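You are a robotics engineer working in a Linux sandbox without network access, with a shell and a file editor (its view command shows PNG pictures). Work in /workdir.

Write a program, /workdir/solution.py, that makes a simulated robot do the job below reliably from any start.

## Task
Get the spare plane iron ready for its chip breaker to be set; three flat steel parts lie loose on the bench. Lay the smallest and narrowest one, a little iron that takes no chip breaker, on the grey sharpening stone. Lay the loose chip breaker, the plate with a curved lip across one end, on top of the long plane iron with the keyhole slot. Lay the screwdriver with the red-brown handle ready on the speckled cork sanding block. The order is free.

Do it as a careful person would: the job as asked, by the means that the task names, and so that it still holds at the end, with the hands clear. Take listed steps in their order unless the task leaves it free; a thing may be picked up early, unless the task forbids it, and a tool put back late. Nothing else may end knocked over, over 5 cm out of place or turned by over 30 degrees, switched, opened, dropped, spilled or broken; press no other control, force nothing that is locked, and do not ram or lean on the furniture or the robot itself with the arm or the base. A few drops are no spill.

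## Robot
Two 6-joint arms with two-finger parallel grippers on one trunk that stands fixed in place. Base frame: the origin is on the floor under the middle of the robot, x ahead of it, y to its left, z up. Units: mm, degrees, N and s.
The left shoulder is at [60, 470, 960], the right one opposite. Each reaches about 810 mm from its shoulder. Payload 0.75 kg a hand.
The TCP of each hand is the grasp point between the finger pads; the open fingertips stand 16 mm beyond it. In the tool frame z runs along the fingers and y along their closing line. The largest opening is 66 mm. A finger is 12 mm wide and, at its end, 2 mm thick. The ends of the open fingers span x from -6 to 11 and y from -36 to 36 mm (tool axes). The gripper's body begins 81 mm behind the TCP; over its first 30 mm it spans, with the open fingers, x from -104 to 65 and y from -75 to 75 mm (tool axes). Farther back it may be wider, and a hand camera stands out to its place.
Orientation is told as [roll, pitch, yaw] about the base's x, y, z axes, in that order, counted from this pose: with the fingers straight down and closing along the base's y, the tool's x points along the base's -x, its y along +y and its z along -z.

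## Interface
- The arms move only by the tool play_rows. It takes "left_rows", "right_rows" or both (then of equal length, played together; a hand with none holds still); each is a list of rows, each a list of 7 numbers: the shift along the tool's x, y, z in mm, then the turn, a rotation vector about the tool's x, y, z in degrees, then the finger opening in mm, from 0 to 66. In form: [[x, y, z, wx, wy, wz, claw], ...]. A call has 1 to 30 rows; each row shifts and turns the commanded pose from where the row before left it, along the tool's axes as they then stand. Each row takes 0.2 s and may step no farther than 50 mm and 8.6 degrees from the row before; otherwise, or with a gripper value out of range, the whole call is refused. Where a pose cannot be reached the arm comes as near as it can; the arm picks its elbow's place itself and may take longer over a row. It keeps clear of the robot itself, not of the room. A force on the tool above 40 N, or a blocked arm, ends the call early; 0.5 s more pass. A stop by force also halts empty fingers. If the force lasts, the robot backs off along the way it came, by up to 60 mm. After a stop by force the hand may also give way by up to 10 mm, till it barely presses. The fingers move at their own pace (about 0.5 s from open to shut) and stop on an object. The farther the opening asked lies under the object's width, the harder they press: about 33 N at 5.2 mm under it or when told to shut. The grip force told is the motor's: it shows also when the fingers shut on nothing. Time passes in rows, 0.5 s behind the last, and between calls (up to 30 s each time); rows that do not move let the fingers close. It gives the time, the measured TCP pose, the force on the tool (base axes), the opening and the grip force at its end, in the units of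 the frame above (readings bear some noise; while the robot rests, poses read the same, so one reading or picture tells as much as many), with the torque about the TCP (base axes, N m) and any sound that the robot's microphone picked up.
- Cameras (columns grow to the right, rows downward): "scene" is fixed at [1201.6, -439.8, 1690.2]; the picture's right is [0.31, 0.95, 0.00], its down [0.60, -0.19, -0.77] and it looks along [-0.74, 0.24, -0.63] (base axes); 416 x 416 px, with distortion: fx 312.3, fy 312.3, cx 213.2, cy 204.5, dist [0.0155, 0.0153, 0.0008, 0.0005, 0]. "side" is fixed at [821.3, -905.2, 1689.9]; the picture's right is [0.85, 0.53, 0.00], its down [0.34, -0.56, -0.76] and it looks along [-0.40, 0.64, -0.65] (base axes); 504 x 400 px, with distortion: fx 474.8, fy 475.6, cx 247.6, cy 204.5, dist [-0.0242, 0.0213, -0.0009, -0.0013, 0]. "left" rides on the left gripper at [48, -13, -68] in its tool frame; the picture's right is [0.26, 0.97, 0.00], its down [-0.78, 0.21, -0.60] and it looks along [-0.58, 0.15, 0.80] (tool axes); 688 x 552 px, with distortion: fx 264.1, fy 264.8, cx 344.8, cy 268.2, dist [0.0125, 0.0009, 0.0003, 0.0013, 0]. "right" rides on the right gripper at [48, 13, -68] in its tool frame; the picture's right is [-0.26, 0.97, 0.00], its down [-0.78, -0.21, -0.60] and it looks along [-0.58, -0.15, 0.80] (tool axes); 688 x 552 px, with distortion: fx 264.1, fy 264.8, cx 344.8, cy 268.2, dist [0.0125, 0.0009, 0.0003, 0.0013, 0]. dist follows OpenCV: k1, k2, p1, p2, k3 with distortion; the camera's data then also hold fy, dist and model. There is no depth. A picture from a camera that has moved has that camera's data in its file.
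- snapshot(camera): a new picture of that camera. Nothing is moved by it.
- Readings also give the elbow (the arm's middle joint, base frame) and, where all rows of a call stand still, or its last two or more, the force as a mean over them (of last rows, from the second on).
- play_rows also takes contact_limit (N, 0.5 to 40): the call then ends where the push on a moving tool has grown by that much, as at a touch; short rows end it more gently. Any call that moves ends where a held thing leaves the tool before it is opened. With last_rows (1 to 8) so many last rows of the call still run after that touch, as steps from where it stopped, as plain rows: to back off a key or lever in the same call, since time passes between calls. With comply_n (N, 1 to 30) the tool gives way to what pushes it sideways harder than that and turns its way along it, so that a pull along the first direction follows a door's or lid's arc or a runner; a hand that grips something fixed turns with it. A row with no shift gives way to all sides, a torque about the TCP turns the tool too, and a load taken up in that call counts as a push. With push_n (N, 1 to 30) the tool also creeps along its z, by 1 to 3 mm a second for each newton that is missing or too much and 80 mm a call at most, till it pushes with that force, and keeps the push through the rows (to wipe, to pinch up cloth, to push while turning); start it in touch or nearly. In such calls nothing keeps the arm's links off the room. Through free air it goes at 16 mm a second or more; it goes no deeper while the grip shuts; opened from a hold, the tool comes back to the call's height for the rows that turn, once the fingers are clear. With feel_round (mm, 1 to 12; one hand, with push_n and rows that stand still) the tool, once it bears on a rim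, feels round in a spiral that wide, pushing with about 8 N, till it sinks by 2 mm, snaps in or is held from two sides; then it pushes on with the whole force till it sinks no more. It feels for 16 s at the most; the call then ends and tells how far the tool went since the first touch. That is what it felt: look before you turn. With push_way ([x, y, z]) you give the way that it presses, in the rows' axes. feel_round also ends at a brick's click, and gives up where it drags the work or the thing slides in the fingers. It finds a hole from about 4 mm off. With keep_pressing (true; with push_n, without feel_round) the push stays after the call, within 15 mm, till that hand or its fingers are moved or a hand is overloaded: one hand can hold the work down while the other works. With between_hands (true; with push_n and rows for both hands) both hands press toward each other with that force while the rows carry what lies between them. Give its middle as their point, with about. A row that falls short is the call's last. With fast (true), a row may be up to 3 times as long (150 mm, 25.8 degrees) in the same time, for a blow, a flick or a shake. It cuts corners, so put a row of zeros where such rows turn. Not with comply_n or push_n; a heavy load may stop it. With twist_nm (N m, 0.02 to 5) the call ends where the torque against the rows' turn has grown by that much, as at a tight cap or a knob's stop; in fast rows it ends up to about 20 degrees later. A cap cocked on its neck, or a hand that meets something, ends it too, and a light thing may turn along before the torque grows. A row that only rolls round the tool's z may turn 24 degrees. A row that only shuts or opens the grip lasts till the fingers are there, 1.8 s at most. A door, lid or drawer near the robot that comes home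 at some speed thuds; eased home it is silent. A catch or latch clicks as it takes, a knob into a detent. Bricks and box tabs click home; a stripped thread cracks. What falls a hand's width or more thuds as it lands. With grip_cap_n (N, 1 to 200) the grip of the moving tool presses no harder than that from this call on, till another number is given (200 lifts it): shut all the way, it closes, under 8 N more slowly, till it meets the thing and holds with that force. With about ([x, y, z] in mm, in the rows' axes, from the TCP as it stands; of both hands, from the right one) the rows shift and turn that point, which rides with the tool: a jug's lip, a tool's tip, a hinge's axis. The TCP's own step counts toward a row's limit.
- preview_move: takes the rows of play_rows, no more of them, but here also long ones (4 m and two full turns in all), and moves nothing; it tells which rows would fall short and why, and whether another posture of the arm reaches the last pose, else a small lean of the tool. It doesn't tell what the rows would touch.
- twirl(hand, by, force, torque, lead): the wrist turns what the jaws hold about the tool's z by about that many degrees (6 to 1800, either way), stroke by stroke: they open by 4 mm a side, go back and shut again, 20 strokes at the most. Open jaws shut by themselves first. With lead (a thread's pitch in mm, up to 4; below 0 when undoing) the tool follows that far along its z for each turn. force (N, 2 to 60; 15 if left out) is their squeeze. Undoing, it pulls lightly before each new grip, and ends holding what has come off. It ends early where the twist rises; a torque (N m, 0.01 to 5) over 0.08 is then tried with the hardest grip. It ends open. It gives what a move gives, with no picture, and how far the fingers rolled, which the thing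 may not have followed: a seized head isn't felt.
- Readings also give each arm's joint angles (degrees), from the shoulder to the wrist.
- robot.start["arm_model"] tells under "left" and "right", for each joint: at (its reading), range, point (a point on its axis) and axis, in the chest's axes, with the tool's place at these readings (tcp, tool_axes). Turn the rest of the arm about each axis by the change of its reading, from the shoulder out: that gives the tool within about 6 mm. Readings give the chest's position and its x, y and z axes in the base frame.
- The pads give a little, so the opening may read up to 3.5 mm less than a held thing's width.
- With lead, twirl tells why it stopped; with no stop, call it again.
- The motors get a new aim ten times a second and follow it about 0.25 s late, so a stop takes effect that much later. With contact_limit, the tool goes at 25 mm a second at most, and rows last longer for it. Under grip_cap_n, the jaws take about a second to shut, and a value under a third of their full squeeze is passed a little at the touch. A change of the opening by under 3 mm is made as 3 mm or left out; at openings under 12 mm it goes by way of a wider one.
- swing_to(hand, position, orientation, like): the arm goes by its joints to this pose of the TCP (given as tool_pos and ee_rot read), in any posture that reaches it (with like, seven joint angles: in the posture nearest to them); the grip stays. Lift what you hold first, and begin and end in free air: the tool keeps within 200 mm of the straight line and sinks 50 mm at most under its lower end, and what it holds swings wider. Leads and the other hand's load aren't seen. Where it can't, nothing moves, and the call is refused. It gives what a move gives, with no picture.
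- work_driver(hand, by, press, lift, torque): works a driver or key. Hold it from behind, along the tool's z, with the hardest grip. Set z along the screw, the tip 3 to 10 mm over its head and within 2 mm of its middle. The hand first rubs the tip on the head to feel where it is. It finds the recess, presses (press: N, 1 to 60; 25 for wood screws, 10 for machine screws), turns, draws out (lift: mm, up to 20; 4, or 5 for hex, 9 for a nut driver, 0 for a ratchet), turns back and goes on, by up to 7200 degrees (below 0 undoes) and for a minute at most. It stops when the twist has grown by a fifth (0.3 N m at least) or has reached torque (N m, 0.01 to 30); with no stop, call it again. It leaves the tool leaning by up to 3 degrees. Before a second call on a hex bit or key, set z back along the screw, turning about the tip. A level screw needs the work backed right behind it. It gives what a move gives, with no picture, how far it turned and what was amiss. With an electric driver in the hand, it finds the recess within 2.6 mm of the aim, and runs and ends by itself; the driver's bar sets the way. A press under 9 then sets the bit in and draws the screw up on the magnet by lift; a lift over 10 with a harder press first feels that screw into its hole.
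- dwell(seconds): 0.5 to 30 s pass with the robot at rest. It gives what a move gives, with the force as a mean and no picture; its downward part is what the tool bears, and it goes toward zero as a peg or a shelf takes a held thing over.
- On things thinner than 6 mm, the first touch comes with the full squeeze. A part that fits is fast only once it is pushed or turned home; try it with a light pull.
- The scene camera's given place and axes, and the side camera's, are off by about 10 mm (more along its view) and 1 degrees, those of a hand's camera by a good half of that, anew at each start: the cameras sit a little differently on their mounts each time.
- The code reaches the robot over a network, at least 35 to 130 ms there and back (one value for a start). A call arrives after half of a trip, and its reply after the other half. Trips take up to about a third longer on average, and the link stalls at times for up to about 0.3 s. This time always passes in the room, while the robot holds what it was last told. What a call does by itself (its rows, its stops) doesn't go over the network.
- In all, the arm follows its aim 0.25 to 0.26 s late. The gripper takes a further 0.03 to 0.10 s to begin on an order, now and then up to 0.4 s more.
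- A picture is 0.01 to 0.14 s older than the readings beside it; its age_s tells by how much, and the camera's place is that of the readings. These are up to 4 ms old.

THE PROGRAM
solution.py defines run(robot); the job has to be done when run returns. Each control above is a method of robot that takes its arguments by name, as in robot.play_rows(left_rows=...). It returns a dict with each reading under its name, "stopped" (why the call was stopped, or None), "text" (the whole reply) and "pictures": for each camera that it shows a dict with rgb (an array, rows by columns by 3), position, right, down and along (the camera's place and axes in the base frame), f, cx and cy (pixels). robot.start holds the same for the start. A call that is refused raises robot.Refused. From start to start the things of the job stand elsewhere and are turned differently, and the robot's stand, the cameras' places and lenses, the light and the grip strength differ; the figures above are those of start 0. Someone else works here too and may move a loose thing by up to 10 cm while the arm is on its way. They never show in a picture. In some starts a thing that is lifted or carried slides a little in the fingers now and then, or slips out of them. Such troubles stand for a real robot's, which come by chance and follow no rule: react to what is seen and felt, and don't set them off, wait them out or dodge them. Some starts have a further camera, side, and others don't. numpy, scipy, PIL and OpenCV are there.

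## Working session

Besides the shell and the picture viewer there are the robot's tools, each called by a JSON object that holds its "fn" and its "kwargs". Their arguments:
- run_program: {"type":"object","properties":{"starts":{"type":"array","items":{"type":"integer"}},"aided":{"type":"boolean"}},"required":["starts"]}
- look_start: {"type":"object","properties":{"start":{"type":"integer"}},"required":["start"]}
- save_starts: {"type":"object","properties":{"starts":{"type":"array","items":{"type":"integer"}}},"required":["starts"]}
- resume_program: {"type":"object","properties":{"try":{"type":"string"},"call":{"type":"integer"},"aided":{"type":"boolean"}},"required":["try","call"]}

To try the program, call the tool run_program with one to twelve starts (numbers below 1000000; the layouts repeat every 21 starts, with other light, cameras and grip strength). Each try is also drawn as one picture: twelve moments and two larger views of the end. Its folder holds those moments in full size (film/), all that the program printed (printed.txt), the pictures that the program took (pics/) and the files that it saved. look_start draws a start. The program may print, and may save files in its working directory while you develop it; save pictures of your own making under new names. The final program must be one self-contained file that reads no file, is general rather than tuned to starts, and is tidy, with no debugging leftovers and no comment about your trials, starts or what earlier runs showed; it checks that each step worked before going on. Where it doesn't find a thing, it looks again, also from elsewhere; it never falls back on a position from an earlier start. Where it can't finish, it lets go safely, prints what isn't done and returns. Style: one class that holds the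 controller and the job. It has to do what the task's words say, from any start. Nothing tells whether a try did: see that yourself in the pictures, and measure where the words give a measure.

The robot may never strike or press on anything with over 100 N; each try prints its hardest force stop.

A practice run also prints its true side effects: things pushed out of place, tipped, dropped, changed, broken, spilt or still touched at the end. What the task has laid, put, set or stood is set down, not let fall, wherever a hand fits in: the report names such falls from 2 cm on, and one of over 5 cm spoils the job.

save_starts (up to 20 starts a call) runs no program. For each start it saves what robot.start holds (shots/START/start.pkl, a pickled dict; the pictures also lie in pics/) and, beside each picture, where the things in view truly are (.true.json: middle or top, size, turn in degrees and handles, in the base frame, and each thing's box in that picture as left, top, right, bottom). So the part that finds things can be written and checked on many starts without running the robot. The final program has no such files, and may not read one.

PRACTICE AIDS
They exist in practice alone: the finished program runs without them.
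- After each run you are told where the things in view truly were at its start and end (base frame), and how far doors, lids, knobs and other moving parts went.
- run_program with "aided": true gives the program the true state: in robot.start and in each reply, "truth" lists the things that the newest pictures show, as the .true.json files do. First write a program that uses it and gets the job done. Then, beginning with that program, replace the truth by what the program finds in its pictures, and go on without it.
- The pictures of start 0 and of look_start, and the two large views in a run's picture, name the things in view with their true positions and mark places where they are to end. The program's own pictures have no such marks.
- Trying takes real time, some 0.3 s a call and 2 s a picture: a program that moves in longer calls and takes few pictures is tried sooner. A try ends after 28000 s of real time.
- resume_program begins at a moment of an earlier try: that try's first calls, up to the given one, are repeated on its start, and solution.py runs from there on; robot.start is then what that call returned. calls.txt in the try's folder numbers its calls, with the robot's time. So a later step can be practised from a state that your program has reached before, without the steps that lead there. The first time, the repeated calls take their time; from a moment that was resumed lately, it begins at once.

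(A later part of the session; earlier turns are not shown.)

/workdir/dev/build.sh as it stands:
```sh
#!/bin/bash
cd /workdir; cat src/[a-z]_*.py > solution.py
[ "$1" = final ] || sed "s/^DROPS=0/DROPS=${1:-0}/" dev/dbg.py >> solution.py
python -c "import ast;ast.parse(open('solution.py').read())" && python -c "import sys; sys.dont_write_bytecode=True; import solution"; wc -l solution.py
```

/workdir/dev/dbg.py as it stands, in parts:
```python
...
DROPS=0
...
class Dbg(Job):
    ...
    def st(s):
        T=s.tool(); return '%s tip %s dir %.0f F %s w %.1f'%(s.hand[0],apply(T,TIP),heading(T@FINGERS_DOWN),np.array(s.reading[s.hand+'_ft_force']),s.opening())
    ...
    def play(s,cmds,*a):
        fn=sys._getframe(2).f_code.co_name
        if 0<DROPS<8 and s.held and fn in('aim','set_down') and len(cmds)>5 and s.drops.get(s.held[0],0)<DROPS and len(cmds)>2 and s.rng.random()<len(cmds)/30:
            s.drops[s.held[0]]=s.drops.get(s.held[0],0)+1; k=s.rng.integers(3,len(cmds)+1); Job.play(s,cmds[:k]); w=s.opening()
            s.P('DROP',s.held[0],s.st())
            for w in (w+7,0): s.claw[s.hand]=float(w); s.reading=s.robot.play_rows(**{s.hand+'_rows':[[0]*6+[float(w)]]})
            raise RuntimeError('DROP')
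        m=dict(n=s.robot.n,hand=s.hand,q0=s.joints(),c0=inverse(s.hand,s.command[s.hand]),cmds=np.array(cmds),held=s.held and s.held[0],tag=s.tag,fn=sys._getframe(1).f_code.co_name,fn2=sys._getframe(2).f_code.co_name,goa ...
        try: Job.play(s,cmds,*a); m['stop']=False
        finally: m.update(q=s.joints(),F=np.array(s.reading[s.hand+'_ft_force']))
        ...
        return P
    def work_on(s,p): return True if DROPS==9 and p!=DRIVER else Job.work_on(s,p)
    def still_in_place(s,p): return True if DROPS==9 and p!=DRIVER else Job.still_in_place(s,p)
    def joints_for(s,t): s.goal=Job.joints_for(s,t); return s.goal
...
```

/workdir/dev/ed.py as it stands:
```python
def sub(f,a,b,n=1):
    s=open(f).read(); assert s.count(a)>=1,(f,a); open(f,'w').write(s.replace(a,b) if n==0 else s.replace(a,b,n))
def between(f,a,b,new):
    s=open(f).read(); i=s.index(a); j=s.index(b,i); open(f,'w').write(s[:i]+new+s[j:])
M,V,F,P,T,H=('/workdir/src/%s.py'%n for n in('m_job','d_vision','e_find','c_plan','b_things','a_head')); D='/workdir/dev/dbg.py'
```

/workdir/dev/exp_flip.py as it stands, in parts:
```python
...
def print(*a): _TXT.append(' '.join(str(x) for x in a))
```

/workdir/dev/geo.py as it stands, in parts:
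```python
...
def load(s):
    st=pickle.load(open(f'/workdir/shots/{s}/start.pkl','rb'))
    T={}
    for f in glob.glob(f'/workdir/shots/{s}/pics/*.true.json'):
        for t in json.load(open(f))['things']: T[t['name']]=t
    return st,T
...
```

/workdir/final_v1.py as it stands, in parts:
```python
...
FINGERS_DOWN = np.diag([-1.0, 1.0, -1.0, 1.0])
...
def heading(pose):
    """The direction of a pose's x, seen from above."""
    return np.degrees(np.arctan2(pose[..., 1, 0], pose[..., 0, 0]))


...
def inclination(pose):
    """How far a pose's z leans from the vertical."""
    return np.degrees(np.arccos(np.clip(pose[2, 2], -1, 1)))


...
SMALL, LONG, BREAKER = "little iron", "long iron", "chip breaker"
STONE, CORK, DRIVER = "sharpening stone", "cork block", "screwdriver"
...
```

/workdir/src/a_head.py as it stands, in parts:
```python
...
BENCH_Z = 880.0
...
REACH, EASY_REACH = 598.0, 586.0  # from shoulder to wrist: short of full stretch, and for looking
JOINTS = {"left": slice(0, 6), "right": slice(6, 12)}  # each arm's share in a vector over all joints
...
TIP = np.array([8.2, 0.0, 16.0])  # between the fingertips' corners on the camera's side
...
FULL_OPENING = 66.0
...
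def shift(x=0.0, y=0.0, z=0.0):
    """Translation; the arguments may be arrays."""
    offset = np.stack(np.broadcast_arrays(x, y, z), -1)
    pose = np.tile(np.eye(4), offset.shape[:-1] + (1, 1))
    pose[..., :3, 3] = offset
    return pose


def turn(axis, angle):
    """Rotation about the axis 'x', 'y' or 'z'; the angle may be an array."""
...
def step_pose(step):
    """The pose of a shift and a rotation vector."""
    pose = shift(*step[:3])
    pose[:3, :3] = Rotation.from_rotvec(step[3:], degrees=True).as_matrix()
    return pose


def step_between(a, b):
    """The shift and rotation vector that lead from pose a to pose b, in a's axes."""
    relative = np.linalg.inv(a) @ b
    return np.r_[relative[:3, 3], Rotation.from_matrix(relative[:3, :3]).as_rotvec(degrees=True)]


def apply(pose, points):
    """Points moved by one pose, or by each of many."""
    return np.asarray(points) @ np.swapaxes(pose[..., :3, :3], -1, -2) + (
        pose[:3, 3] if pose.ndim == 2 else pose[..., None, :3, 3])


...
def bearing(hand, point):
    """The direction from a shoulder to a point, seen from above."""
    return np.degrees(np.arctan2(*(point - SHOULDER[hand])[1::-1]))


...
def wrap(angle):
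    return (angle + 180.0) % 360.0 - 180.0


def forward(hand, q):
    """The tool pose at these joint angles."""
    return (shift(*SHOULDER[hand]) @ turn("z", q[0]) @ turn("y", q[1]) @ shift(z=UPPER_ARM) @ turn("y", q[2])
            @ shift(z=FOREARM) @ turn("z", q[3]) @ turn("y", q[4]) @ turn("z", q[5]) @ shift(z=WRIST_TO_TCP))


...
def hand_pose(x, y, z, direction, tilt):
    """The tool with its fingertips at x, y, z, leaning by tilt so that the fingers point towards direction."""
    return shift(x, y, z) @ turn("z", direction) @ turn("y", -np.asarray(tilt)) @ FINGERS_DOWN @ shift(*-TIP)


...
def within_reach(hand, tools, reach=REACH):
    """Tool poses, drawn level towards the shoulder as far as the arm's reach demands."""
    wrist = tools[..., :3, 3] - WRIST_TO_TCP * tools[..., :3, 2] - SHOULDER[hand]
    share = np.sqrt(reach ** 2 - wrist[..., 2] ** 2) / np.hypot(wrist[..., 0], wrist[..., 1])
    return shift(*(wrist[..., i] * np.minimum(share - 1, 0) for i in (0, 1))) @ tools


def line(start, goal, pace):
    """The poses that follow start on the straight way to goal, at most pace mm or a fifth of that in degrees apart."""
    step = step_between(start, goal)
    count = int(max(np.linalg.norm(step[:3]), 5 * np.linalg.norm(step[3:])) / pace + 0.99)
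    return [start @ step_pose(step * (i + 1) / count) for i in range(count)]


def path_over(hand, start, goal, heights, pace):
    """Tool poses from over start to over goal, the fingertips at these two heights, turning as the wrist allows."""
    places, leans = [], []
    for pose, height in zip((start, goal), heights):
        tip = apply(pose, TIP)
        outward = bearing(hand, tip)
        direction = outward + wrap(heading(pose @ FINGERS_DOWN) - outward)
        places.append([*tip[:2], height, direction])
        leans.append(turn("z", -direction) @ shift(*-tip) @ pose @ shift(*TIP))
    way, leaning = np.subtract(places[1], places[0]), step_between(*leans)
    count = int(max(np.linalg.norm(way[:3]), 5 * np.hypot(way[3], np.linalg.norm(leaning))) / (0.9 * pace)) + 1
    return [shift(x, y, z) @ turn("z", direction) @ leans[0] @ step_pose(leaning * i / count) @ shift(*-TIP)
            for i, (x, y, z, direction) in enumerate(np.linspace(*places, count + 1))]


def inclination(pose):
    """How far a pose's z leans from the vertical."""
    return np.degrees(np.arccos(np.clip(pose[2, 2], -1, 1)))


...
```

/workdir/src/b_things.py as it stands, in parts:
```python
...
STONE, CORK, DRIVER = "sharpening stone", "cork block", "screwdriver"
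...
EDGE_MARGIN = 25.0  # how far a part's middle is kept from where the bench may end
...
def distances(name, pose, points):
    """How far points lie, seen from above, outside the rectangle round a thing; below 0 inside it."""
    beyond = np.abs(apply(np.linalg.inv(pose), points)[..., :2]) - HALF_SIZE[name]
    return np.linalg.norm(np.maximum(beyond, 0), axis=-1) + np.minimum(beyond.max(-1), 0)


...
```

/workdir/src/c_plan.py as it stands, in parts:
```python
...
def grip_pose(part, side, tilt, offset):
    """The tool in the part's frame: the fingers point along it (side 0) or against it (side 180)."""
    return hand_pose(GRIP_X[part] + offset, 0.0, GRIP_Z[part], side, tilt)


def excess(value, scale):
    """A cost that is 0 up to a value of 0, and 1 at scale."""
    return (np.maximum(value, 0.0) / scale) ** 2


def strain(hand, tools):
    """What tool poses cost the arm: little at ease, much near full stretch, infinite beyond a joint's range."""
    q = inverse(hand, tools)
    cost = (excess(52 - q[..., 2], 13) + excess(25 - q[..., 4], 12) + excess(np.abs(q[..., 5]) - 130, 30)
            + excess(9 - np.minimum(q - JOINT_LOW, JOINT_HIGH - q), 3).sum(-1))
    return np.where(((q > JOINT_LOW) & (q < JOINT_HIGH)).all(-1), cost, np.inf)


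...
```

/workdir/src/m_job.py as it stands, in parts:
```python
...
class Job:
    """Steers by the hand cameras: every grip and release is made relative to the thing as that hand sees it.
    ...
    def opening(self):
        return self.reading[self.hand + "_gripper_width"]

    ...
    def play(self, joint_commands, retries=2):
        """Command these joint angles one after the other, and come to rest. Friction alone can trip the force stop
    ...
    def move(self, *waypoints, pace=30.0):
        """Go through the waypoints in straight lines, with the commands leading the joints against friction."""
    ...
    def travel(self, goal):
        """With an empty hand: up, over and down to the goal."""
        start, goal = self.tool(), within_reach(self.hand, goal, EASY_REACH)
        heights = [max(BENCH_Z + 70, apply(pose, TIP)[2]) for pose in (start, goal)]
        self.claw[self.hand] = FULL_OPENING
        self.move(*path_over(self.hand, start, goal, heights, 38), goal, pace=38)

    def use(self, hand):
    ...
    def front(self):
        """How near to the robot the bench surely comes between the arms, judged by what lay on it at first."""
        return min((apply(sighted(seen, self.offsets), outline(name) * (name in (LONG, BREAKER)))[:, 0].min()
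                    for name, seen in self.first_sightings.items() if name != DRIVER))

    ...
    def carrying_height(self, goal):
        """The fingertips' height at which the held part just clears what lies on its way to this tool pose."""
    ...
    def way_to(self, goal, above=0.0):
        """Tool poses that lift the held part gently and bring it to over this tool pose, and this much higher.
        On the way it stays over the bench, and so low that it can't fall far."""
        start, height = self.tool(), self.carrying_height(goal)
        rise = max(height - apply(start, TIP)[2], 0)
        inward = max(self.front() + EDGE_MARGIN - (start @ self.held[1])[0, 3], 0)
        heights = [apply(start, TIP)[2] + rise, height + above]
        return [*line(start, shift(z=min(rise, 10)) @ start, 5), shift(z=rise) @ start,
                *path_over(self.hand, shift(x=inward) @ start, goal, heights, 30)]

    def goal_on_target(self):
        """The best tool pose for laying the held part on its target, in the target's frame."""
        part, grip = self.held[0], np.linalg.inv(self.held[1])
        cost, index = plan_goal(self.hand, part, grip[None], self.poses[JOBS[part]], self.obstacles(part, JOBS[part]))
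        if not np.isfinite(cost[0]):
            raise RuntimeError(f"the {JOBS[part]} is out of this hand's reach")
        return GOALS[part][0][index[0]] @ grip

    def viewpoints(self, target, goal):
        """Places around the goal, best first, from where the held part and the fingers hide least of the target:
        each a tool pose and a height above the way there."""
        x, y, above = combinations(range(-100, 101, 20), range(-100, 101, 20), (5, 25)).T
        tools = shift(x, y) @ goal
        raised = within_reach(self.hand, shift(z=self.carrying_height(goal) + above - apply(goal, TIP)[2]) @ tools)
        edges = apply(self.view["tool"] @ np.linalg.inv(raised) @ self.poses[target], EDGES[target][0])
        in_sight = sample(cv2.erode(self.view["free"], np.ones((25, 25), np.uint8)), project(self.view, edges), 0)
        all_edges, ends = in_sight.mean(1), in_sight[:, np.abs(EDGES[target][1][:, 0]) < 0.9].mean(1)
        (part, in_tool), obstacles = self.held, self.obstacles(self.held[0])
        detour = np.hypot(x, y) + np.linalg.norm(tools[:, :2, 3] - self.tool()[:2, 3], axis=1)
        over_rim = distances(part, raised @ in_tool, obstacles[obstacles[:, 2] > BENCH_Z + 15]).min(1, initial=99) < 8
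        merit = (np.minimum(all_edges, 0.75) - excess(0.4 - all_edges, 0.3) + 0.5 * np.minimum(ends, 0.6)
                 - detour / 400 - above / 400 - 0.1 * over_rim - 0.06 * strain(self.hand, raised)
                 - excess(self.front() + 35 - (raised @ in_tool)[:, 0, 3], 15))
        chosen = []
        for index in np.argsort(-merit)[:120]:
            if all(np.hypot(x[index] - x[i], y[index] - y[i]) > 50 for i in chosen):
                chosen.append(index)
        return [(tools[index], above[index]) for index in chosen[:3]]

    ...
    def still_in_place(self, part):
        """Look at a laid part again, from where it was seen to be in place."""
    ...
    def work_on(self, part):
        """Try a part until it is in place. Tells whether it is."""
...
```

```bash
cd /workdir; for d in runs/030_start*; do echo $d; grep "RES\|failed\|STOP\|plan drag" $d/dbg.txt | cut -c1-90 | awk '/RES/{last=$0; n=0; next} {if(n==0) print last; n++; print "     ",$0}' | head -70; done
```

```text
runs/030_start1231

        plan drag 2.7 right [ 568.6 -201.1  878.3] [ 578.4 -178.1  875. ] 0 20
 RES 22 0 25.5 19.2 935.0 2 0 [577.0, -178.0, 881.0] setbacks 0
        plan drag 3.3 right [ 544.2 -202.2  870.2] [ 560.6 -183.3  875. ] -45 25
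      _cycle failed: it isn't where it was
        plan drag 3.3 right [ 543.7 -202.7  870.9] [ 559.9 -183.7  875. ] -45 25
 RES 11 45 59.3 16.4 920.0 3 17 [546.0, -196.0, 897.0] setbacks 0
        plan drag 3.3 right [ 560.4 -203.2  872.9] [ 576.7 -184.3  875. ] -15 25
 RES 11 45 59.3 13.5 920.0 177 162 [538.0, -197.0, 896.0] setbacks 0
        plan drag 2.4 right [ 563.8 -203.9  881.3] [ 573.3 -180.8  875. ] -15 20
 RES 22 0 25.5 24.4 931.0 178 180 [577.0, -181.0, 882.0] setbacks 0
        plan drag 3.2 right [ 528.3 -203.2  879.7] [ 566.6 -179.7  875. ] -15 20
      _cycle failed: it has moved
        plan drag 3.2 right [ 529.5 -202.1  876.5] [ 567.6 -178.   875. ] -15 20
      _cycle failed: it has moved
        plan drag 4.1 right [ 529.1 -202.6  876.5] [ 567.2 -178.6  875. ] -15 25
 RES 22 0 25.5 17.8 929.0 177 180 [537.0, -200.0, 881.0] setbacks 0
      _cycle failed: it isn't in the fingers
      _cycle failed: it has moved
        plan drag 2.7 right [ 545.4 -191.9  874.1] [ 566.1 -177.8  875. ] -15 20
 RES 11 45 59.3 23.6 917.0 177 180 [552.0, -188.0, 881.0] setbacks 0
      _cycle failed: it has moved
 RES 22 0 25.5 4.1 928.0 177 2 [548.0, -177.0, 883.0] setbacks 0
        plan drag 2.7 right [ 553.9 -203.9  871.6] [ 562.3 -180.4  875. ] -30 25
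 RES 22 0 25.5 1.0 936.0 2 0 [544.0, -198.0, 881.0] setbacks 0
        plan drag 4.3 right [ 534.6 -202.6  869.8] [ 573.6 -180.2  875. ] -15 25
 RES 11 45 59.3 59.1 920.0 1 3 [538.0, -169.0, 883.0] setbacks 0
        plan drag 2.8 right [ 537.  -204.3  870.6] [ 553.1 -185.1  875. ] -45 25
      _cycle failed: it isn't where it was
        plan drag 2.9 right [ 536.7 -204.3  871.7] [ 552.8 -185.1  875. ] -45 25
 RES 22 0 25.5 18.3 930.0 0 0 [603.0, -163.0, 881.0] setbacks 0
        plan drag 2.1 right [ 559.3 -199.8  876.9] [ 566.5 -175.9  875. ] -15 20
runs/030_start1237
 RES 22 0 25.5 6.4 929.0 177 0 [557.0, -199.0, 881.0] setbacks 0
        plan drag 5.5 right [ 554.5 -197.6  869.6] [ 593.2 -174.7  875. ] -15 25
      _cycle failed: it has moved
        plan drag 46.2 right [ 553.  -200.9  873.8] [ 569.1 -181.8  875. ] -45 35
 RES 11 45 59.3 19.4 920.0 1 0 [549.0, -181.0, 881.0] setbacks 0
        plan drag 4.7 right [ 561.3 -196.   877.7] [ 599.5 -172.2  875. ] 0 25
 RES 11 45 59.3 45.6 922.0 1 4 [523.0, -173.0, 883.0] setbacks 0
        plan drag 7.5 right [ 529.7 -198.3  875.4] [ 612.6 -179.6  875. ] 0 25
 RES 22 0 25.5 16.6 931.0 2 0 [607.0, -184.0, 881.0] setbacks 0
        plan drag 9.0 right [ 541.9 -197.2  877.6] [ 625.5 -182.2  875. ] 0 25
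 RES 11 45 59.3 52.4 920.0 1 3 [560.0, -176.0, 883.0] setbacks 0
        plan drag 11.9 right [ 553.4 -199.9  874.5] [ 636.5 -182.2  875. ] -15 30
 RES 11 0 25.5 20.5 921.0 1 32 [532.0, -209.0, 891.0] setbacks 0
        STOP None | 
        STOP stopped (right hand): the force on the tool passed its limit at 40 N (the readings 
      _cycle failed: a pose was out of reach
        plan drag inf left [ 539.4 -210.6  881.4] [ 662.6 -186.5  875. ] 0 10
        STOP stopped in row 2 (right hand): the force on the tool passed its limit at 40 N (the 
        STOP stopped (right hand): the force on the tool passed its limit at 40 N (the readings 
        STOP None | 
        STOP stopped (right hand): the force on the tool passed its limit at 40 N (the readings 
      _cycle failed: a pose was out of reach
        plan drag inf left [ 539.4 -210.6  881.4] [ 662.6 -186.5  875. ] 0 10
        STOP stopped in row 2 (right hand): the force on the tool passed its limit at 40 N (the 
        STOP stopped (right hand): the force on the tool passed its limit at 40 N (the readings 
        STOP stopped in row 2 (right hand): the force on the tool passed its limit at 40 N (the 
        STOP stopped (right hand): the force on the tool passed its limit at 40 N (the readings 
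        STOP stopped in row 2 (right hand): the force on the tool passed its limit at 40 N (the 
        STOP stopped (right hand): the force on the tool passed its limit at 40 N (the readings 
      _cycle failed: stopped in row 2 (right hand): the force on the tool passed its limit at 40
        plan drag inf left [ 539.4 -210.6  881.4] [ 662.6 -186.5  875. ] 0 10
        STOP stopped in row 2 (right hand): the force on the tool passed its limit at 40 N (the 
        STOP stopped (right hand): the force on the tool passed its limit at 40 N (the readings 
        STOP stopped in row 3 (right hand): the force on the tool passed its limit at 40 N (the 
        STOP stopped in row 4 (right hand): the force on the tool passed its limit at 40 N (the 
      _cycle failed: stopped in row 4 (right hand): the force on the tool passed its limit at 40
        plan drag inf left [ 539.4 -210.6  881.4] [ 662.6 -186.5  875. ] 0 10
 RES 22 0 25.5 12.9 930.0 0 36 [546.0, -212.0, 891.0] setbacks 0
        plan drag 20.7 right [ 574.2 -199.4  869.7] [ 638.1 -187.9  875. ] -15 30
 RES 22 0 25.5 18.6 930.0 1 29 [547.0, -209.0, 891.0] setbacks 0
        plan drag inf left [ 545.8 -218.7  888. ] [ 649.  -196.1  875. ] 0 10
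runs/030_start1240
 RES 22 0 25.5 3.2 928.0 0 180 [544.0, -131.0, 881.0] setbacks 0
        STOP stopped in row 9 (right hand): the held thing left the tool; the commanded pose is 
      _cycle failed: stopped in row 9 (right hand): the held thing left the tool
      _cycle failed: it has moved
        STOP stopped in row 6 (right hand): the held thing left the tool; the commanded pose is 
      _cycle failed: stopped in row 6 (right hand): the held thing left the tool
        STOP stopped in row 7 (right hand): the held thing left the tool; the commanded pose is 
      _cycle failed: stopped in row 7 (right hand): the held thing left the tool
        plan drag 13.6 right [ 515.  -157.9  871.7] [ 598.8 -143.3  875. ] -15 25
 RES 20 45 59.3 48.6 929.0 179 164 [564.0, -139.0, 890.0] setbacks 0
        STOP stopped in row 8 (right hand): the held thing left the tool; the commanded pose is 
      _cycle failed: stopped in row 8 (right hand): the held thing left the tool
 RES 11 45 59.3 4.3 923.0 179 159 [539.0, -155.0, 897.0] setbacks 0
        STOP stopped in row 9 (right hand): the held thing left the tool; the commanded pose is 
      _cycle failed: stopped in row 9 (right hand): the held thing left the tool
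        plan drag 7.1 right [ 504.5 -156.4  873.7] [ 567.5 -140.3  875. ] 0 20
        STOP stopped in row 10 (right hand): the held thing left the tool; the commanded pose is
      _cycle failed: stopped in row 10 (right hand): the held thing left the tool
        STOP stopped in row 7 (right hand): the held thing left the tool; the commanded pose is 
      _cycle failed: stopped in row 7 (right hand): the held thing left the tool
        STOP stopped in row 6 (right hand): the held thing left the tool; the commanded pose is 
      _cycle failed: stopped in row 6 (right hand): the held thing left the tool
        STOP stopped in row 7 (right hand): the held thing left the tool; the commanded pose is 
      _cycle failed: stopped in row 7 (right hand): the held thing left the tool
 RES 22 0 25.5 13.4 926.0 172 178 [535.0, -149.0, 883.0] setbacks 0
        plan drag 23.1 right [ 534.7 -161.2  875.7] [ 618.1 -145.   875. ] -15 30
 RES 11 0 25.5 10.2 919.0 179 180 [624.0, -138.0, 882.0] setbacks 0
        STOP stopped in row 9 (right hand): the held thing left the tool; the commanded pose is 
      _cycle failed: stopped in row 9 (right hand): the held thing left the tool
 RES 22 0 25.5 13.9 930.0 179 177 [526.0, -134.0, 883.0] setbacks 0
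        plan drag 12.0 right [ 541.9 -156.1  877.1] [ 605.4 -142.3  875. ] 0 30
 RES 20 45 59.3 26.0 930.0 179 176 [518.0, -140.0, 883.0] setbacks 0
        STOP stopped in row 9 (right hand): the held thing left the tool; the commanded pose is 
      _cycle failed: stopped in row 9 (right hand): the held thing left the tool
 RES 11 45 59.3 20.0 920.0 180 157 [530.0, -155.0, 896.0] setbacks 0
        STOP stopped in row 6 (right hand): the held thing left the tool; the commanded pose is 
      _cycle failed: stopped in row 6 (right hand): the held thing left the tool
      _cycle failed: it has moved
        plan drag 19.3 right [ 523.1 -162.2  884.1] [ 603.9 -133.8  875. ] -15 30
        plan drag 17.2 right [ 543.8 -158.9  875.2] [ 607.5 -145.9  875. ] -15 30
 RES 22 0 25.5 20.7 933.0 179 180 [614.0, -140.0, 882.0] setbacks 0
        STOP stopped in row 6 (right hand): the held thing left the tool; the commanded pose is 
      _cycle failed: stopped in row 6 (right hand): the held thing left the tool
 RES 20 45 59.3 22.5 925.0 176 178 [535.0, -149.0, 883.0] setbacks 0
      _cycle failed: it has moved
        plan drag 16.1 right [ 527.9 -155.1  874.8] [ 630.5 -132.7  875. ] 0 30
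        STOP stopped in row 1 (right hand): the force on the tool passed its limit at 40 N (the 
 RES 11 45 59.3 39.4 919.0 180 177 [543.0, -132.0, 883.0] setbacks 0
        STOP stopped in row 7 (right hand): the held thing left the tool; the commanded pose is 
      _cycle failed: stopped in row 7 (right hand): the held thing left the tool
        STOP stopped in row 6 (right hand): the held thing left the tool; the commanded pose is 
      _cycle failed: stopped in row 6 (right hand): the held thing left the tool
 RES 20 45 59.3 38.7 933.0 1 7 [543.0, -138.0, 884.0] setbacks 0
        STOP stopped in row 9 (right hand): the held thing left the tool; the commanded pose is 
      _cycle failed: stopped in row 9 (right hand): the held thing left the tool
        plan drag 2.8 right [ 508.3 -154.7  871.6] [439.6 -75.3 875. ] -15 15
        STOP stopped in row 8 (right hand): the held thing left the tool; the commanded pose is 
      _cycle failed: stopped in row 8 (right hand): the held thing left the tool
      _cycle failed: it has moved
        STOP stopped in row 8 (right hand): the held thing left the tool; the commanded pose is 
      _cycle failed: stopped in row 8 (right hand): the held thing left the tool
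 RES 11 45 59.3 0.8 919.0 0 26 [522.0, -156.0, 895.0] setbacks 0
      _cycle failed: it has moved
        STOP stopped in row 2 (right hand): the force on the tool passed its limit at 42 N (the 
        STOP stopped in row 3 (right hand): the force on the tool passed its limit at 45 N (the 
        STOP stopped in row 3 (right hand): the force on the tool passed its limit at 45 N (the 
      _cycle failed: stopped in row 3 (right hand): the force on the tool passed its limit at 45
        plan drag 9.7 right [ 511.3 -160.8  875.2] [432.1 -64.1 875. ] -45 35
        plan drag inf left [ 532.5 -174.9  888.7] [ 635.7 -152.5  875. ] 0 10
 RES 22 0 25.5 9.0 932.0 0 44 [541.0, -167.0, 893.0] setbacks 0
runs/030_start217

        plan drag 4.8 right [ 521.8 -201.2  867. ] [ 560.5 -178.3  875. ] -45 25
      _cycle failed: it isn't where it was
        plan drag 3.5 right [ 515.3 -201.3  870.9] [ 554.7 -179.4  875. ] -30 25
 RES 22 0 25.5 25.1 931.0 1 0 [641.0, -185.0, 881.0] setbacks 0
        plan drag 3.4 right [ 520.2 -199.7  878.7] [ 559.2 -177.3  875. ] -15 20
 RES 11 45 59.3 17.6 919.0 1 21 [548.0, -202.0, 896.0] setbacks 0
        plan drag 3.9 right [ 534.  -200.6  878.1] [ 573.  -178.2  875. ] -15 20
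 RES 22 0 25.5 16.2 931.0 1 0 [579.0, -182.0, 881.0] setbacks 0
        plan drag 3.5 right [ 548.6 -200.9  873.6] [ 564.8 -181.8  875. ] -15 25
 RES 22 0 25.5 3.2 930.0 1 178 [524.0, -182.0, 883.0] setbacks 0
        plan drag 4.0 right [ 539.3 -197.5  877.1] [ 577.6 -173.8  875. ] 0 20
 RES 22 0 25.5 3.6 930.0 180 2 [520.0, -183.0, 883.0] setbacks 0
        plan drag 4.0 right [ 530.9 -201.6  875.4] [ 569.9 -179.1  875. ] -15 25
 RES 11 45 59.3 41.8 918.0 1 0 [534.0, -178.0, 881.0] setbacks 0
        plan drag 3.9 right [ 536.2 -198.5  878.9] [ 574.9 -175.4  875. ] 0 20
 RES 22 0 25.5 24.1 930.0 1 0 [582.0, -177.0, 881.0] setbacks 0
        plan drag 2.6 right [ 545.1 -198.1  878.6] [ 560.9 -178.8  875. ] -15 20
 RES 20 45 59.3 26.3 927.0 1 0 [521.0, -193.0, 881.0] setbacks 0
        plan drag 129.6 right [ 556.9 -178.7  888.1] [590.1 -57.  875. ] 15 30
      _cycle failed: no hand finds a way to move it
        plan drag 9.2 right [582.  -97.1 880.1] [516.1   9.1 875. ] 45 30
 RES 11 45 59.3 10.4 914.0 1 0 [568.0, -5.0, 881.0] setbacks 0
        plan drag 3.4 right [ 561.  -204.5  870. ] [ 577.2 -185.5  875. ] -30 25
 RES 22 0 25.5 17.4 932.0 1 0 [567.0, -188.0, 881.0] setbacks 0
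        plan drag 4.2 right [ 551.7 -203.5  876.3] [ 591.  -181.5  875. ] -15 25
 RES 11 45 59.3 3.7 920.0 3 18 [526.0, -200.0, 897.0] setbacks 0
        plan drag 10.4 right [ 535.7 -203.   868.1] [ 619.5 -188.8  875. ] -15 25
      _cycle failed: it has moved
        plan drag inf left [ 533.9 -207.   873.1] [ 617.9 -193.8  875. ] 0 10
 RES 22 0 25.5 10.2 932.0 1 0 [525.0, -205.0, 881.0] setbacks 1
        STOP stopped in row 2 (right hand): the force on the tool passed its limit at 42 N (the 
        STOP stopped in row 3 (right hand): the force on the tool passed its limit at 49 N (the 
        STOP stopped in row 3 (right hand): the force on the tool passed its limit at 48 N (the 
      _cycle failed: stopped in row 3 (right hand): the force on the tool passed its limit at 48
        plan drag 32.0 right [ 534.5 -205.5  874.5] [ 638.2 -189.   875. ] -15 30
        plan drag 5.0 right [ 550.4 -201.7  869.1] [ 589.6 -179.6  875. ] -15 25
runs/030_start222

        plan drag 15.8 right [ 635.9 -182.2  879. ] [ 652.1 -163.1  875. ] 0 30
 RES 22 0 25.5 16.5 929.0 179 180 [614.0, -175.0, 882.0] setbacks 0
        plan drag 17.7 right [ 609.1 -182.9  877.6] [ 648.  -160.3  875. ] 0 30
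 RES 11 45 59.3 5.4 923.0 180 159 [638.0, -184.0, 896.0] setbacks 0
      _cycle failed: it has moved
 RES 22 0 25.5 7.4 931.0 180 0 [632.0, -168.0, 881.0] setbacks 0
        plan drag 9.6 right [ 603.5 -184.1  875.2] [ 620.1 -165.4  875. ] -15 30
 RES 22 0 25.5 1.3 931.0 0 180 [615.0, -167.0, 882.0] setbacks 0
      _cycle failed: the fingers don't get down beside it
        plan drag 9.0 right [ 602.7 -183.4  877.5] [ 619.8 -165.1  875. ] -15 30
 RES 22 0 25.5 10.4 928.0 180 0 [636.0, -177.0, 881.0] setbacks 0
        plan drag 10.1 right [ 614.8 -185.   876. ] [ 624.2 -161.8  875. ] -15 30
 RES 11 45 59.3 3.4 920.0 0 21 [612.0, -182.0, 896.0] setbacks 0
        plan drag 9.4 right [ 629.8 -185.6  876.6] [ 614.6 -165.8  875. ] -15 30
 RES 22 0 25.5 15.9 930.0 0 0 [627.0, -172.0, 881.0] setbacks 0
        plan drag 11.1 right [ 624.6 -184.9  875.6] [ 625.5 -159.9  875. ] -15 30
 RES 11 45 59.3 26.0 917.0 1 23 [626.0, -183.0, 895.0] setbacks 0
        plan drag 12.3 right [ 613.1 -184.6  874.8] [ 629.7 -165.9  875. ] -15 30
 RES 22 0 25.5 14.7 931.0 1 0 [639.0, -170.0, 881.0] setbacks 0
        plan drag 8.7 right [ 608.2 -182.1  878.7] [ 624.8 -163.4  875. ] 0 25
 RES 20 45 59.3 17.1 927.0 1 21 [643.0, -183.0, 896.0] setbacks 0
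      _cycle failed: the sharpening stone is out of this hand's reach
      _cycle failed: no hand finds a way to move it
 RES 11 45 59.3 53.6 912.0 1 12 [641.0, -163.0, 890.0] setbacks 0
        plan drag 9.9 right [ 631.4 -184.9  874.7] [ 616.  -165.3  875. ] -15 30
 RES 22 0 25.5 2.9 927.0 1 0 [627.0, -170.0, 881.0] setbacks 0
        plan drag 10.5 right [ 614.5 -184.1  875.1] [ 623.9 -161.   875. ] -15 30
```

```bash
cd /workdir; ls runs | sed 's/_start.*//' | sort | uniq -c | tail -15; ls runs/024* -d; cat > tmp/vp.py <<'E'
import sys,glob,pickle,numpy as np
sys.dont_write_bytecode=True; sys.path.insert(0,'.')
from final_v1 import *
np.set_printoptions(precision=0,suppress=True,linewidth=200)
for f in sorted(glob.glob('runs/02[0-4]_*/log.pkl')):
    L=pickle.load(open(f,'rb')); last=None
    for r in L['views']:
        if r['held'] and r['held'][0]==SMALL and STONE in r['before']:
            rel=np.linalg.inv(r['before'][STONE])@r['view']['tool']@r['held'][1]
            s=np.sign(r['before'][STONE][0,0]); p=np.r_[s*rel[:2,3],rel[2,3]-26,(heading(rel)+90)%180-90]
            if r['tag'].startswith('grasp'): last=p
            elif r['tag'].startswith('aim'): print(f[5:18],r['hand'][0],'pick',last,'view',p,'tilt %.0f'%inclination(r['view']['tool']@FINGERS_DOWN),'stone',np.r_[r['before'][STONE][:2,3],heading(r['before'][STONE])], STONE in r['found'])
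E
python3 tmp/vp.py | head -80
```

```text
      6 016
      5 017
      6 018
      4 019
      4 020
      5 021
      8 022
      6 023
      5 024
     11 025
     10 026
     11 027
      1 028
      1 029
      5 030
runs/024_start100
runs/024_start92
runs/024_start96
runs/024_start97
runs/024_start98
022_start100/ r pick [-22. 197. -26.  23.] view [-84. 113.  41.   0.] tilt 35 stone [ 562. -158.    8.] True
022_start101/ r pick [-62. 202. -28. -86.] view [-48.  97.  45.  -0.] tilt 26 stone [ 531. -213.   -4.] True
022_start105/ r pick [-23. 212. -33.  19.] view [-60.  79.  24.  -0.] tilt 20 stone [ 536. -232.   -1.] True
022_start86/l r pick [-43. 204. -30.  82.] view [-50.  86.  23.   0.] tilt 20 stone [ 507. -213.    7.] True
022_start92/l r pick [-112.  146.  -29.   24.] view [-65.  76.  23.   0.] tilt 15 stone [ 507. -149.  177.] True
022_start93/l r pick [-103.  200.  -27.   83.] view [-95. 106.  44.  -0.] tilt 35 stone [ 607. -160.    3.] True
022_start95/l r pick [-95. 223. -32. -89.] view [-81. 100.  25.   0.] tilt 40 stone [ 586. -174.   -0.] True
022_start96/l r pick [-26. 203. -29.  29.] view [-101.   98.   21.    0.] tilt 41 stone [ 628. -249.   -1.] True
023_start87/l r pick [-77.  79. -27.   1.] view [-89.  81.  22.   0.] tilt 22 stone [ 594. -213.    0.] True
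023_start88/l r pick [-54. 191. -33.  31.] view [-80.  79.  22.   0.] tilt 21 stone [ 538. -212.   -0.] True
023_start88/l r pick [-43.  82. -26. -10.] view [-62.  80.  22.   0.] tilt 21 stone [ 540. -214.   -1.] True
023_start89/l r pick [-39.  25.   0.  43.] view [-56.  29.  26.   0.] tilt 11 stone [ 517. -271.    9.] True
023_start90/l r pick [-64. 213. -30.  -9.] view [ 46. 108.  25.  -0.] tilt 34 stone [ 516. -223.  173.] True
023_start91/l r pick [  7. 238. -31.  43.] view [60. 99. 43.  0.] tilt 31 stone [ 541. -272.   -1.] True
023_start94/l r pick [-28. 195. -31.   7.] view [-48.  76.  24.   0.] tilt 20 stone [ 505. -255.  173.] True
024_start100/ r pick [-15. 203. -28.  23.] view [-85. 112.  42.  -0.] tilt 35 stone [ 557. -163.    8.] True
024_start100/ r pick [22. -0.  1. -0.] view [-39.   6.  23.   0.] tilt 21 stone [ 565. -166.    8.] True
024_start92/l r pick [-103.  134.  -29.   23.] view [-62.  78.  24.  -0.] tilt 16 stone [ 507. -144.  178.] True
024_start92/l r pick [-2.  3.  1. -1.] view [-62.  78.  24.  -0.] tilt 16 stone [ 512. -147.  179.] True
024_start96/l r pick [-27. 199. -29.  28.] view [-104.   99.   22.   -0.] tilt 40 stone [ 629. -249.   -1.] True
024_start96/l r pick [-2.  3.  1. -0.] view [-81.  77.  22.   0.] tilt 26 stone [ 633. -250.   -1.] True
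024_start97/l r pick [-100.  213.  -30.  -24.] view [-79.  81.  24.  -0.] tilt 15 stone [ 540. -267.    0.] True
024_start97/l r pick [-1.  2.  1. -0.] view [-19.   2.  27.   0.] tilt 5 stone [ 538. -268.   -0.] True
024_start98/l r pick [-66. 229. -28.  42.] view [-80.  78.  23.  -0.] tilt 25 stone [ 545. -231.   -0.] True
024_start98/l r pick [-4.  5.  1. -1.] view [-64.  78.  24.   0.] tilt 10 stone [ 549. -236.   -1.] True
```

```bash
cd /workdir; cat > tmp/lay.py <<'E'
import sys,glob,json,numpy as np
np.set_printoptions(precision=0,suppress=True,linewidth=200)
for s in range(21):
    T={}
    for f in glob.glob(f'shots/{s}/pics/*.true.json'):
        j=json.load(open(f))
        for t in (j if isinstance(j,list) else j.get('things',[])): T[t['name']]=t
    if s==0: print(list(T), T['block plane iron'])
    g=lambda n:np.r_[(T[n].get('centre') or T[n].get('top'))[:2],T[n].get('yaw',T[n].get('turn',0))] if n in T else None
    print(s,'small',g('block plane iron'),'stone',g('diamond sharpening stone'),'driver',g('chip breaker screwdriver'),'cork',g('sanding block'),'brk',g('spare chip breaker'),'long',g('spare iron'))
E
python3 tmp/lay.py
```

```text
['block plane iron', 'diamond sharpening stone', 'spare chip breaker', 'spare iron', 'chip breaker screwdriver', 'sanding block', 'spare chip breaker screw', 'smoothing plane lever cap', 'smoothing plane chip breaker', 'poplar batten', 'smoothing plane iron', 'smoothing plane cam lever', 'smoothing plane', 'smoothing plane depth wheel', 'smoothing plane lateral lever', 'jack plane lever cap'] {'name': 'block plane iron', 'centre': [514.0, -26.0, 881.0], 'size': [35.0, 110.0, 3.0], 'yaw': -71.0, 'tilt': 0, 'foot_top_z': [880.0, 883.0], 'box': [190, 302, 197, 312]}
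0 small [514. -26. -71.] stone [ 540. -220.   90.] driver [651. 264.  88.] cork [ 538.   89. -171.] brk [440. 123.   0.] long [504. -82. -63.]
1 small [499. -17. -89.] stone [ 540. -220.   90.] driver [519. 298. 109.] cork [584.  78. 167.] brk [440. 123.   0.] long [504. -82. -63.]
2 small [507. 119.  -2.] stone [ 511. -216.  -84.] driver [ 447.  284. -179.] cork [617. 125. 168.] brk [440. 123.   0.] long [504. -82. -63.]
3 small [473. -13. 161.] stone [ 598. -221.  -89.] driver [421. 274. -56.] cork [ 601.  100. -144.] brk [440. 123.   0.] long [504. -82. -63.]
4 small [490.  -2. -53.] stone [ 540. -220.   90.] driver [422. 312.  51.] cork [ 550.  138. -176.] brk [440. 123.   0.] long [504. -82. -63.]
5 small [434. -74. -13.] stone [ 518. -266.  -83.] driver [405. 277.  51.] cork [626. 109.   0.] brk [440.  73.   0.] long [ 504. -132.  -63.]
6 small [ 481.  -13. -105.] stone [ 522. -223.   84.] driver [392. 306. 108.] cork [553. 158. -61.] brk [440. 123.   0.] long [504. -82. -63.]
7 small [545. -34. -48.] stone [ 540. -270.   90.] driver [457. 343. 150.] cork [558. 107. -55.] brk [440.  73.   0.] long [ 504. -132.  -63.]
8 small [401.  -7. 112.] stone [ 507. -146.   89.] driver [352. 358.   0.] cork [542. 239.  46.] brk [390. 173.   0.] long [454. -32. -63.]
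9 small [ 511.   39. -117.] stone [ 609. -159.  -87.] driver [487. 450. 165.] cork [650. 238.  17.] brk [490. 173.   0.] long [554. -32. -63.]
10 small [499. -67. -89.] stone [ 509. -256.   85.] driver [361. 248.  12.] cork [554.  27. -21.] brk [440.  73.   0.] long [ 504. -132.  -63.]
11 small [ 498.   40. -135.] stone [ 590. -170.   90.] driver [508. 289.  85.] cork [ 650.  177. -121.] brk [490. 173.   0.] long [554. -32. -63.]
12 small [604. -53. -63.] stone [ 629. -251.   89.] driver [465. 333. 124.] cork [679. 155.   7.] brk [490.  73.   0.] long [ 554. -132.  -63.]
13 small [440. -59.  66.] stone [ 540. -270.   90.] driver [560. 218.  50.] cork [535.  63. 108.] brk [440.  73.   0.] long [ 504. -132.  -63.]
14 small [487.  -3. -49.] stone [ 553. -232.  -91.] driver [418. 284. -45.] cork [609. 126.   1.] brk [440. 123.   0.] long [504. -82. -63.]
15 small [ 453.   -7. -118.] stone [ 500. -233.   88.] driver [456. 312. -82.] cork [589.  49. -10.] brk [440. 123.   0.] long [504. -82. -63.]
16 small [510.  30. -59.] stone [ 559. -168.   98.] driver [483. 310.  92.] cork [549. 165. -14.] brk [440. 173.   0.] long [504. -32. -63.]
17 small [ 518.  -10. -128.] stone [ 540. -218.   86.] driver [487. 399. 168.] cork [594. 121. 128.] brk [490. 123.   0.] long [554. -82. -63.]
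18 small [434. -76. -18.] stone [ 540. -270.   90.] driver [356. 274. -76.] cork [ 555.   73. -137.] brk [440.  73.   0.] long [ 504. -132.  -63.]
19 small [463. -73. 117.] stone [ 540. -270.   90.] driver [ 423.  274. -169.] cork [ 548.  220. -138.] brk [440.  73.   0.] long [ 504. -132.  -63.]
20 small [451.  73.  92.] stone [ 492. -170.   86.] driver [565. 338. -62.] cork [610. 207. 139.] brk [440. 173.   0.] long [504. -32. -63.]
```

```bash
cd /workdir; cp -r src src_backup_v1; cat > tmp/ed031.py <<'E'
import sys; sys.dont_write_bytecode=True; sys.path.insert(0,'dev')
from ed import *
between(H,'def path_over(','def inclination(','''def at_height(tools, height):
    """Tool poses raised or lowered till the fingertips are at this height."""
    return shift(z=height - (tools @ shift(*TIP))[..., 2, 3]) @ tools


def path_over(hand, start, goal, pace):
    """Tool poses from start to goal, with the fingertips going straight and the hand turning as the wrist allows."""
    places, leans = [], []
    for pose in (start, goal):
        tip = apply(pose, TIP)
        outward = bearing(hand, tip)
        direction = outward + wrap(heading(pose @ FINGERS_DOWN) - outward)
        places.append([*tip, direction])
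        leans.append(turn("z", -direction) @ shift(*-tip) @ pose @ shift(*TIP))
    way, leaning = np.subtract(places[1], places[0]), step_between(*leans)
    count = int(max(np.linalg.norm(way[:3]), 5 * np.hypot(way[3], np.linalg.norm(leaning))) / (0.9 * pace)) + 1
    return [shift(x, y, z) @ turn("z", direction) @ leans[0] @ step_pose(leaning * i / count) @ shift(*-TIP)
            for i, (x, y, z, direction) in enumerate(np.linspace(*places, count + 1))]


''')
sub(M,'''        start, goal = self.tool(), within_reach(self.hand, goal, EASY_REACH)
        heights = [max(BENCH_Z + 70, apply(pose, TIP)[2]) for pose in (start, goal)]
        self.claw[self.hand] = FULL_OPENING
        self.move(*path_over(self.hand, start, goal, heights, 38), goal, pace=38)
''','''        goal = within_reach(self.hand, goal, EASY_REACH)
        ends = [at_height(pose, max(BENCH_Z + 70, apply(pose, TIP)[2])) for pose in (self.tool(), goal)]
        self.claw[self.hand] = FULL_OPENING
        self.move(*path_over(self.hand, *ends, 38), goal, pace=38)
''')
between(M,'        start, height = self.tool(), self.carrying_height(goal)','    def goal_on_target','''        (part, in_tool), start, height = self.held, self.tool(), self.carrying_height(goal)
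        rise = max(height - apply(start, TIP)[2], 0)
        inward = max(self.front() + EDGE_MARGIN - (start @ in_tool)[0, 3], 0)
        stops = [shift(x=inward, z=rise) @ start, at_height(goal, height + above)]
        if part == SMALL:
            stops[1:1] = rim_crossing(self.hand, stops, in_tool, self.poses[STONE])
        legs = [path_over(self.hand, *leg, 30) for leg in zip(stops, stops[1:])]
        return [*line(start, shift(z=min(rise, 10)) @ start, 5), shift(z=rise) @ start, *itertools.chain(*legs)]

''')
sub(M,'''raised = within_reach(self.hand, shift(z=self.carrying_height(goal) + above - apply(goal, TIP)[2]) @ tools)''',
 '''raised = within_reach(self.hand, at_height(tools, self.carrying_height(goal) + above))''')
sub(M,'''                 - detour / 400 - above / 400 - 0.1 * over_rim - 0.06 * strain(self.hand, raised)
                 - excess(self.front() + 35 - (raised @ in_tool)[:, 0, 3], 15))''',
'''                 - detour / 400 - above / 400 - (0.5 if part == SMALL else 0.1) * over_rim
                 - 0.06 * strain(self.hand, raised) - excess(self.front() + 35 - (raised @ in_tool)[:, 0, 3], 15))''')
open(P,'a').write('''

def rim_crossing(hand, ends, in_tool, stone):
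    """Where the little iron's way between these two tool poses crosses the stone's rim: the two poses, turned so
    that it crosses aslant. Falling lengthwise on the rim, it would roll over."""
    middles = [(tool @ in_tool)[:3, 3] for tool in ends]
    outside = distances(STONE, stone, np.linspace(*middles, 20))
    if outside.min() > 12 or outside.max() < -5:
        return []
    outward = bearing(hand, stone[:3, 3])
    direction = outward + (heading(stone) - outward) % 90 - 45
    return [shift(*middle) @ turn("z", direction - heading(tool @ FINGERS_DOWN)) @ shift(*-middle) @ tool
            for tool, middle in zip(ends, middles)]
''')
sub(D,"        m=dict(n=s.robot.n,hand=s.hand,q0","""        if DROPS==10 and s.held and s.held[0]==SMALL and fn=='set_down' and len(cmds)>8 and s.drops.get(SMALL,0)<4:
            out=np.array([distances(STONE,s.poses[STONE],(forward(s.hand,q+s.offsets[JOINTS[s.hand]])@s.held[1])[None,:3,3])[0] for q in cmds])
            if out.min()<-5 and out.max()>20:
                d=s.rng.uniform(-8,22); k=int(np.argmax(out<d))
                if k>0:
                    f=(out[k-1]-d)/(out[k-1]-out[k]); s.drops[SMALL]=s.drops.get(SMALL,0)+1; Job.play(s,list(cmds[:k])+[cmds[k-1]+f*(cmds[k]-cmds[k-1])]); w=s.opening()
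                    rel=np.linalg.inv(s.poses[STONE])@s.tool()@s.held[1]; s.P('DROP',SMALL,'d %.0f'%d,'rel',rel[:3,3],'%.0f'%heading(rel),s.st())
                    for w in (w+7,0): s.claw[s.hand]=float(w); s.reading=s.robot.play_rows(**{s.hand+'_rows':[[0]*6+[float(w)]]})
                    raise RuntimeError('DROP')
        m=dict(n=s.robot.n,hand=s.hand,q0""")
sub(D,"def work_on(s,p): return True if DROPS==9 and p!=DRIVER else","def work_on(s,p): return True if DROPS==9 and p!=DRIVER or DROPS==10 and p!=SMALL else")
sub(D,"def still_in_place(s,p): return True if DROPS==9 and p!=DRIVER else","def still_in_place(s,p): return True if DROPS==9 and p!=DRIVER or DROPS==10 and p!=SMALL else")
E
python3 tmp/ed031.py; grep -n "path_over" src/*.py; dev/build.sh 10; awk 'length>120' src/*.py
cat > tmp/chk031.py <<'E'
import sys; sys.dont_write_bytecode=True; sys.path.insert(0,'.')
import numpy as np, solution as S, final_v1 as V
np.set_printoptions(precision=1,suppress=True,linewidth=200)
a=S.hand_pose(500,0,900,40,10); b=S.hand_pose(560,-230,930,0,25)
p=S.path_over('right',S.at_height(a,950),S.at_height(b,960),30); q=V.path_over('right',a,b,[950,960],30)
print(len(p),len(q),np.abs(np.array(p)-np.array(q)).max())
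print(np.abs(S.at_height(np.array([a,b]),np.array([950,960]))-np.array([p[0],p[-1]])).max())
it=np.linalg.inv(S.grip_pose(S.SMALL,0,25,10)); stone=S.shift(560,-230,880)@S.turn('z',3)
ends=[S.shift(-80,80,46)@stone@np.linalg.inv(it),S.shift(0,0,46)@stone@np.linalg.inv(it)]
for t in [ends[0],*S.rim_crossing('right',ends,it,stone),ends[1]]:
    r=np.linalg.inv(stone)@t@it; print(r[:3,3],S.heading(r),S.inclination(r),S.strain('right',t))
E
python3 tmp/chk031.py
```

```text
src/a_head.py:168:def path_over(hand, start, goal, pace):
src/m_job.py:136:        self.move(*path_over(self.hand, *ends, 38), goal, pace=38)
src/m_job.py:425:        legs = [path_over(self.hand, *leg, 30) for leg in zip(stops, stops[1:])]
1592 solution.py
10 10 0.0
5.684341886080802e-14
[-75.7  84.1  46. ] 1.4995838159746327e-16 8.537736462515939e-07 0.0
[-75.7  84.1  46. ] 45.0 8.537736462515939e-07 0.0
[ 0.  0. 46.] 45.0 8.537736462515939e-07 0.0
[ 0.  0. 46.] 1.4995838159746327e-16 8.537736462515939e-07 0.0
```

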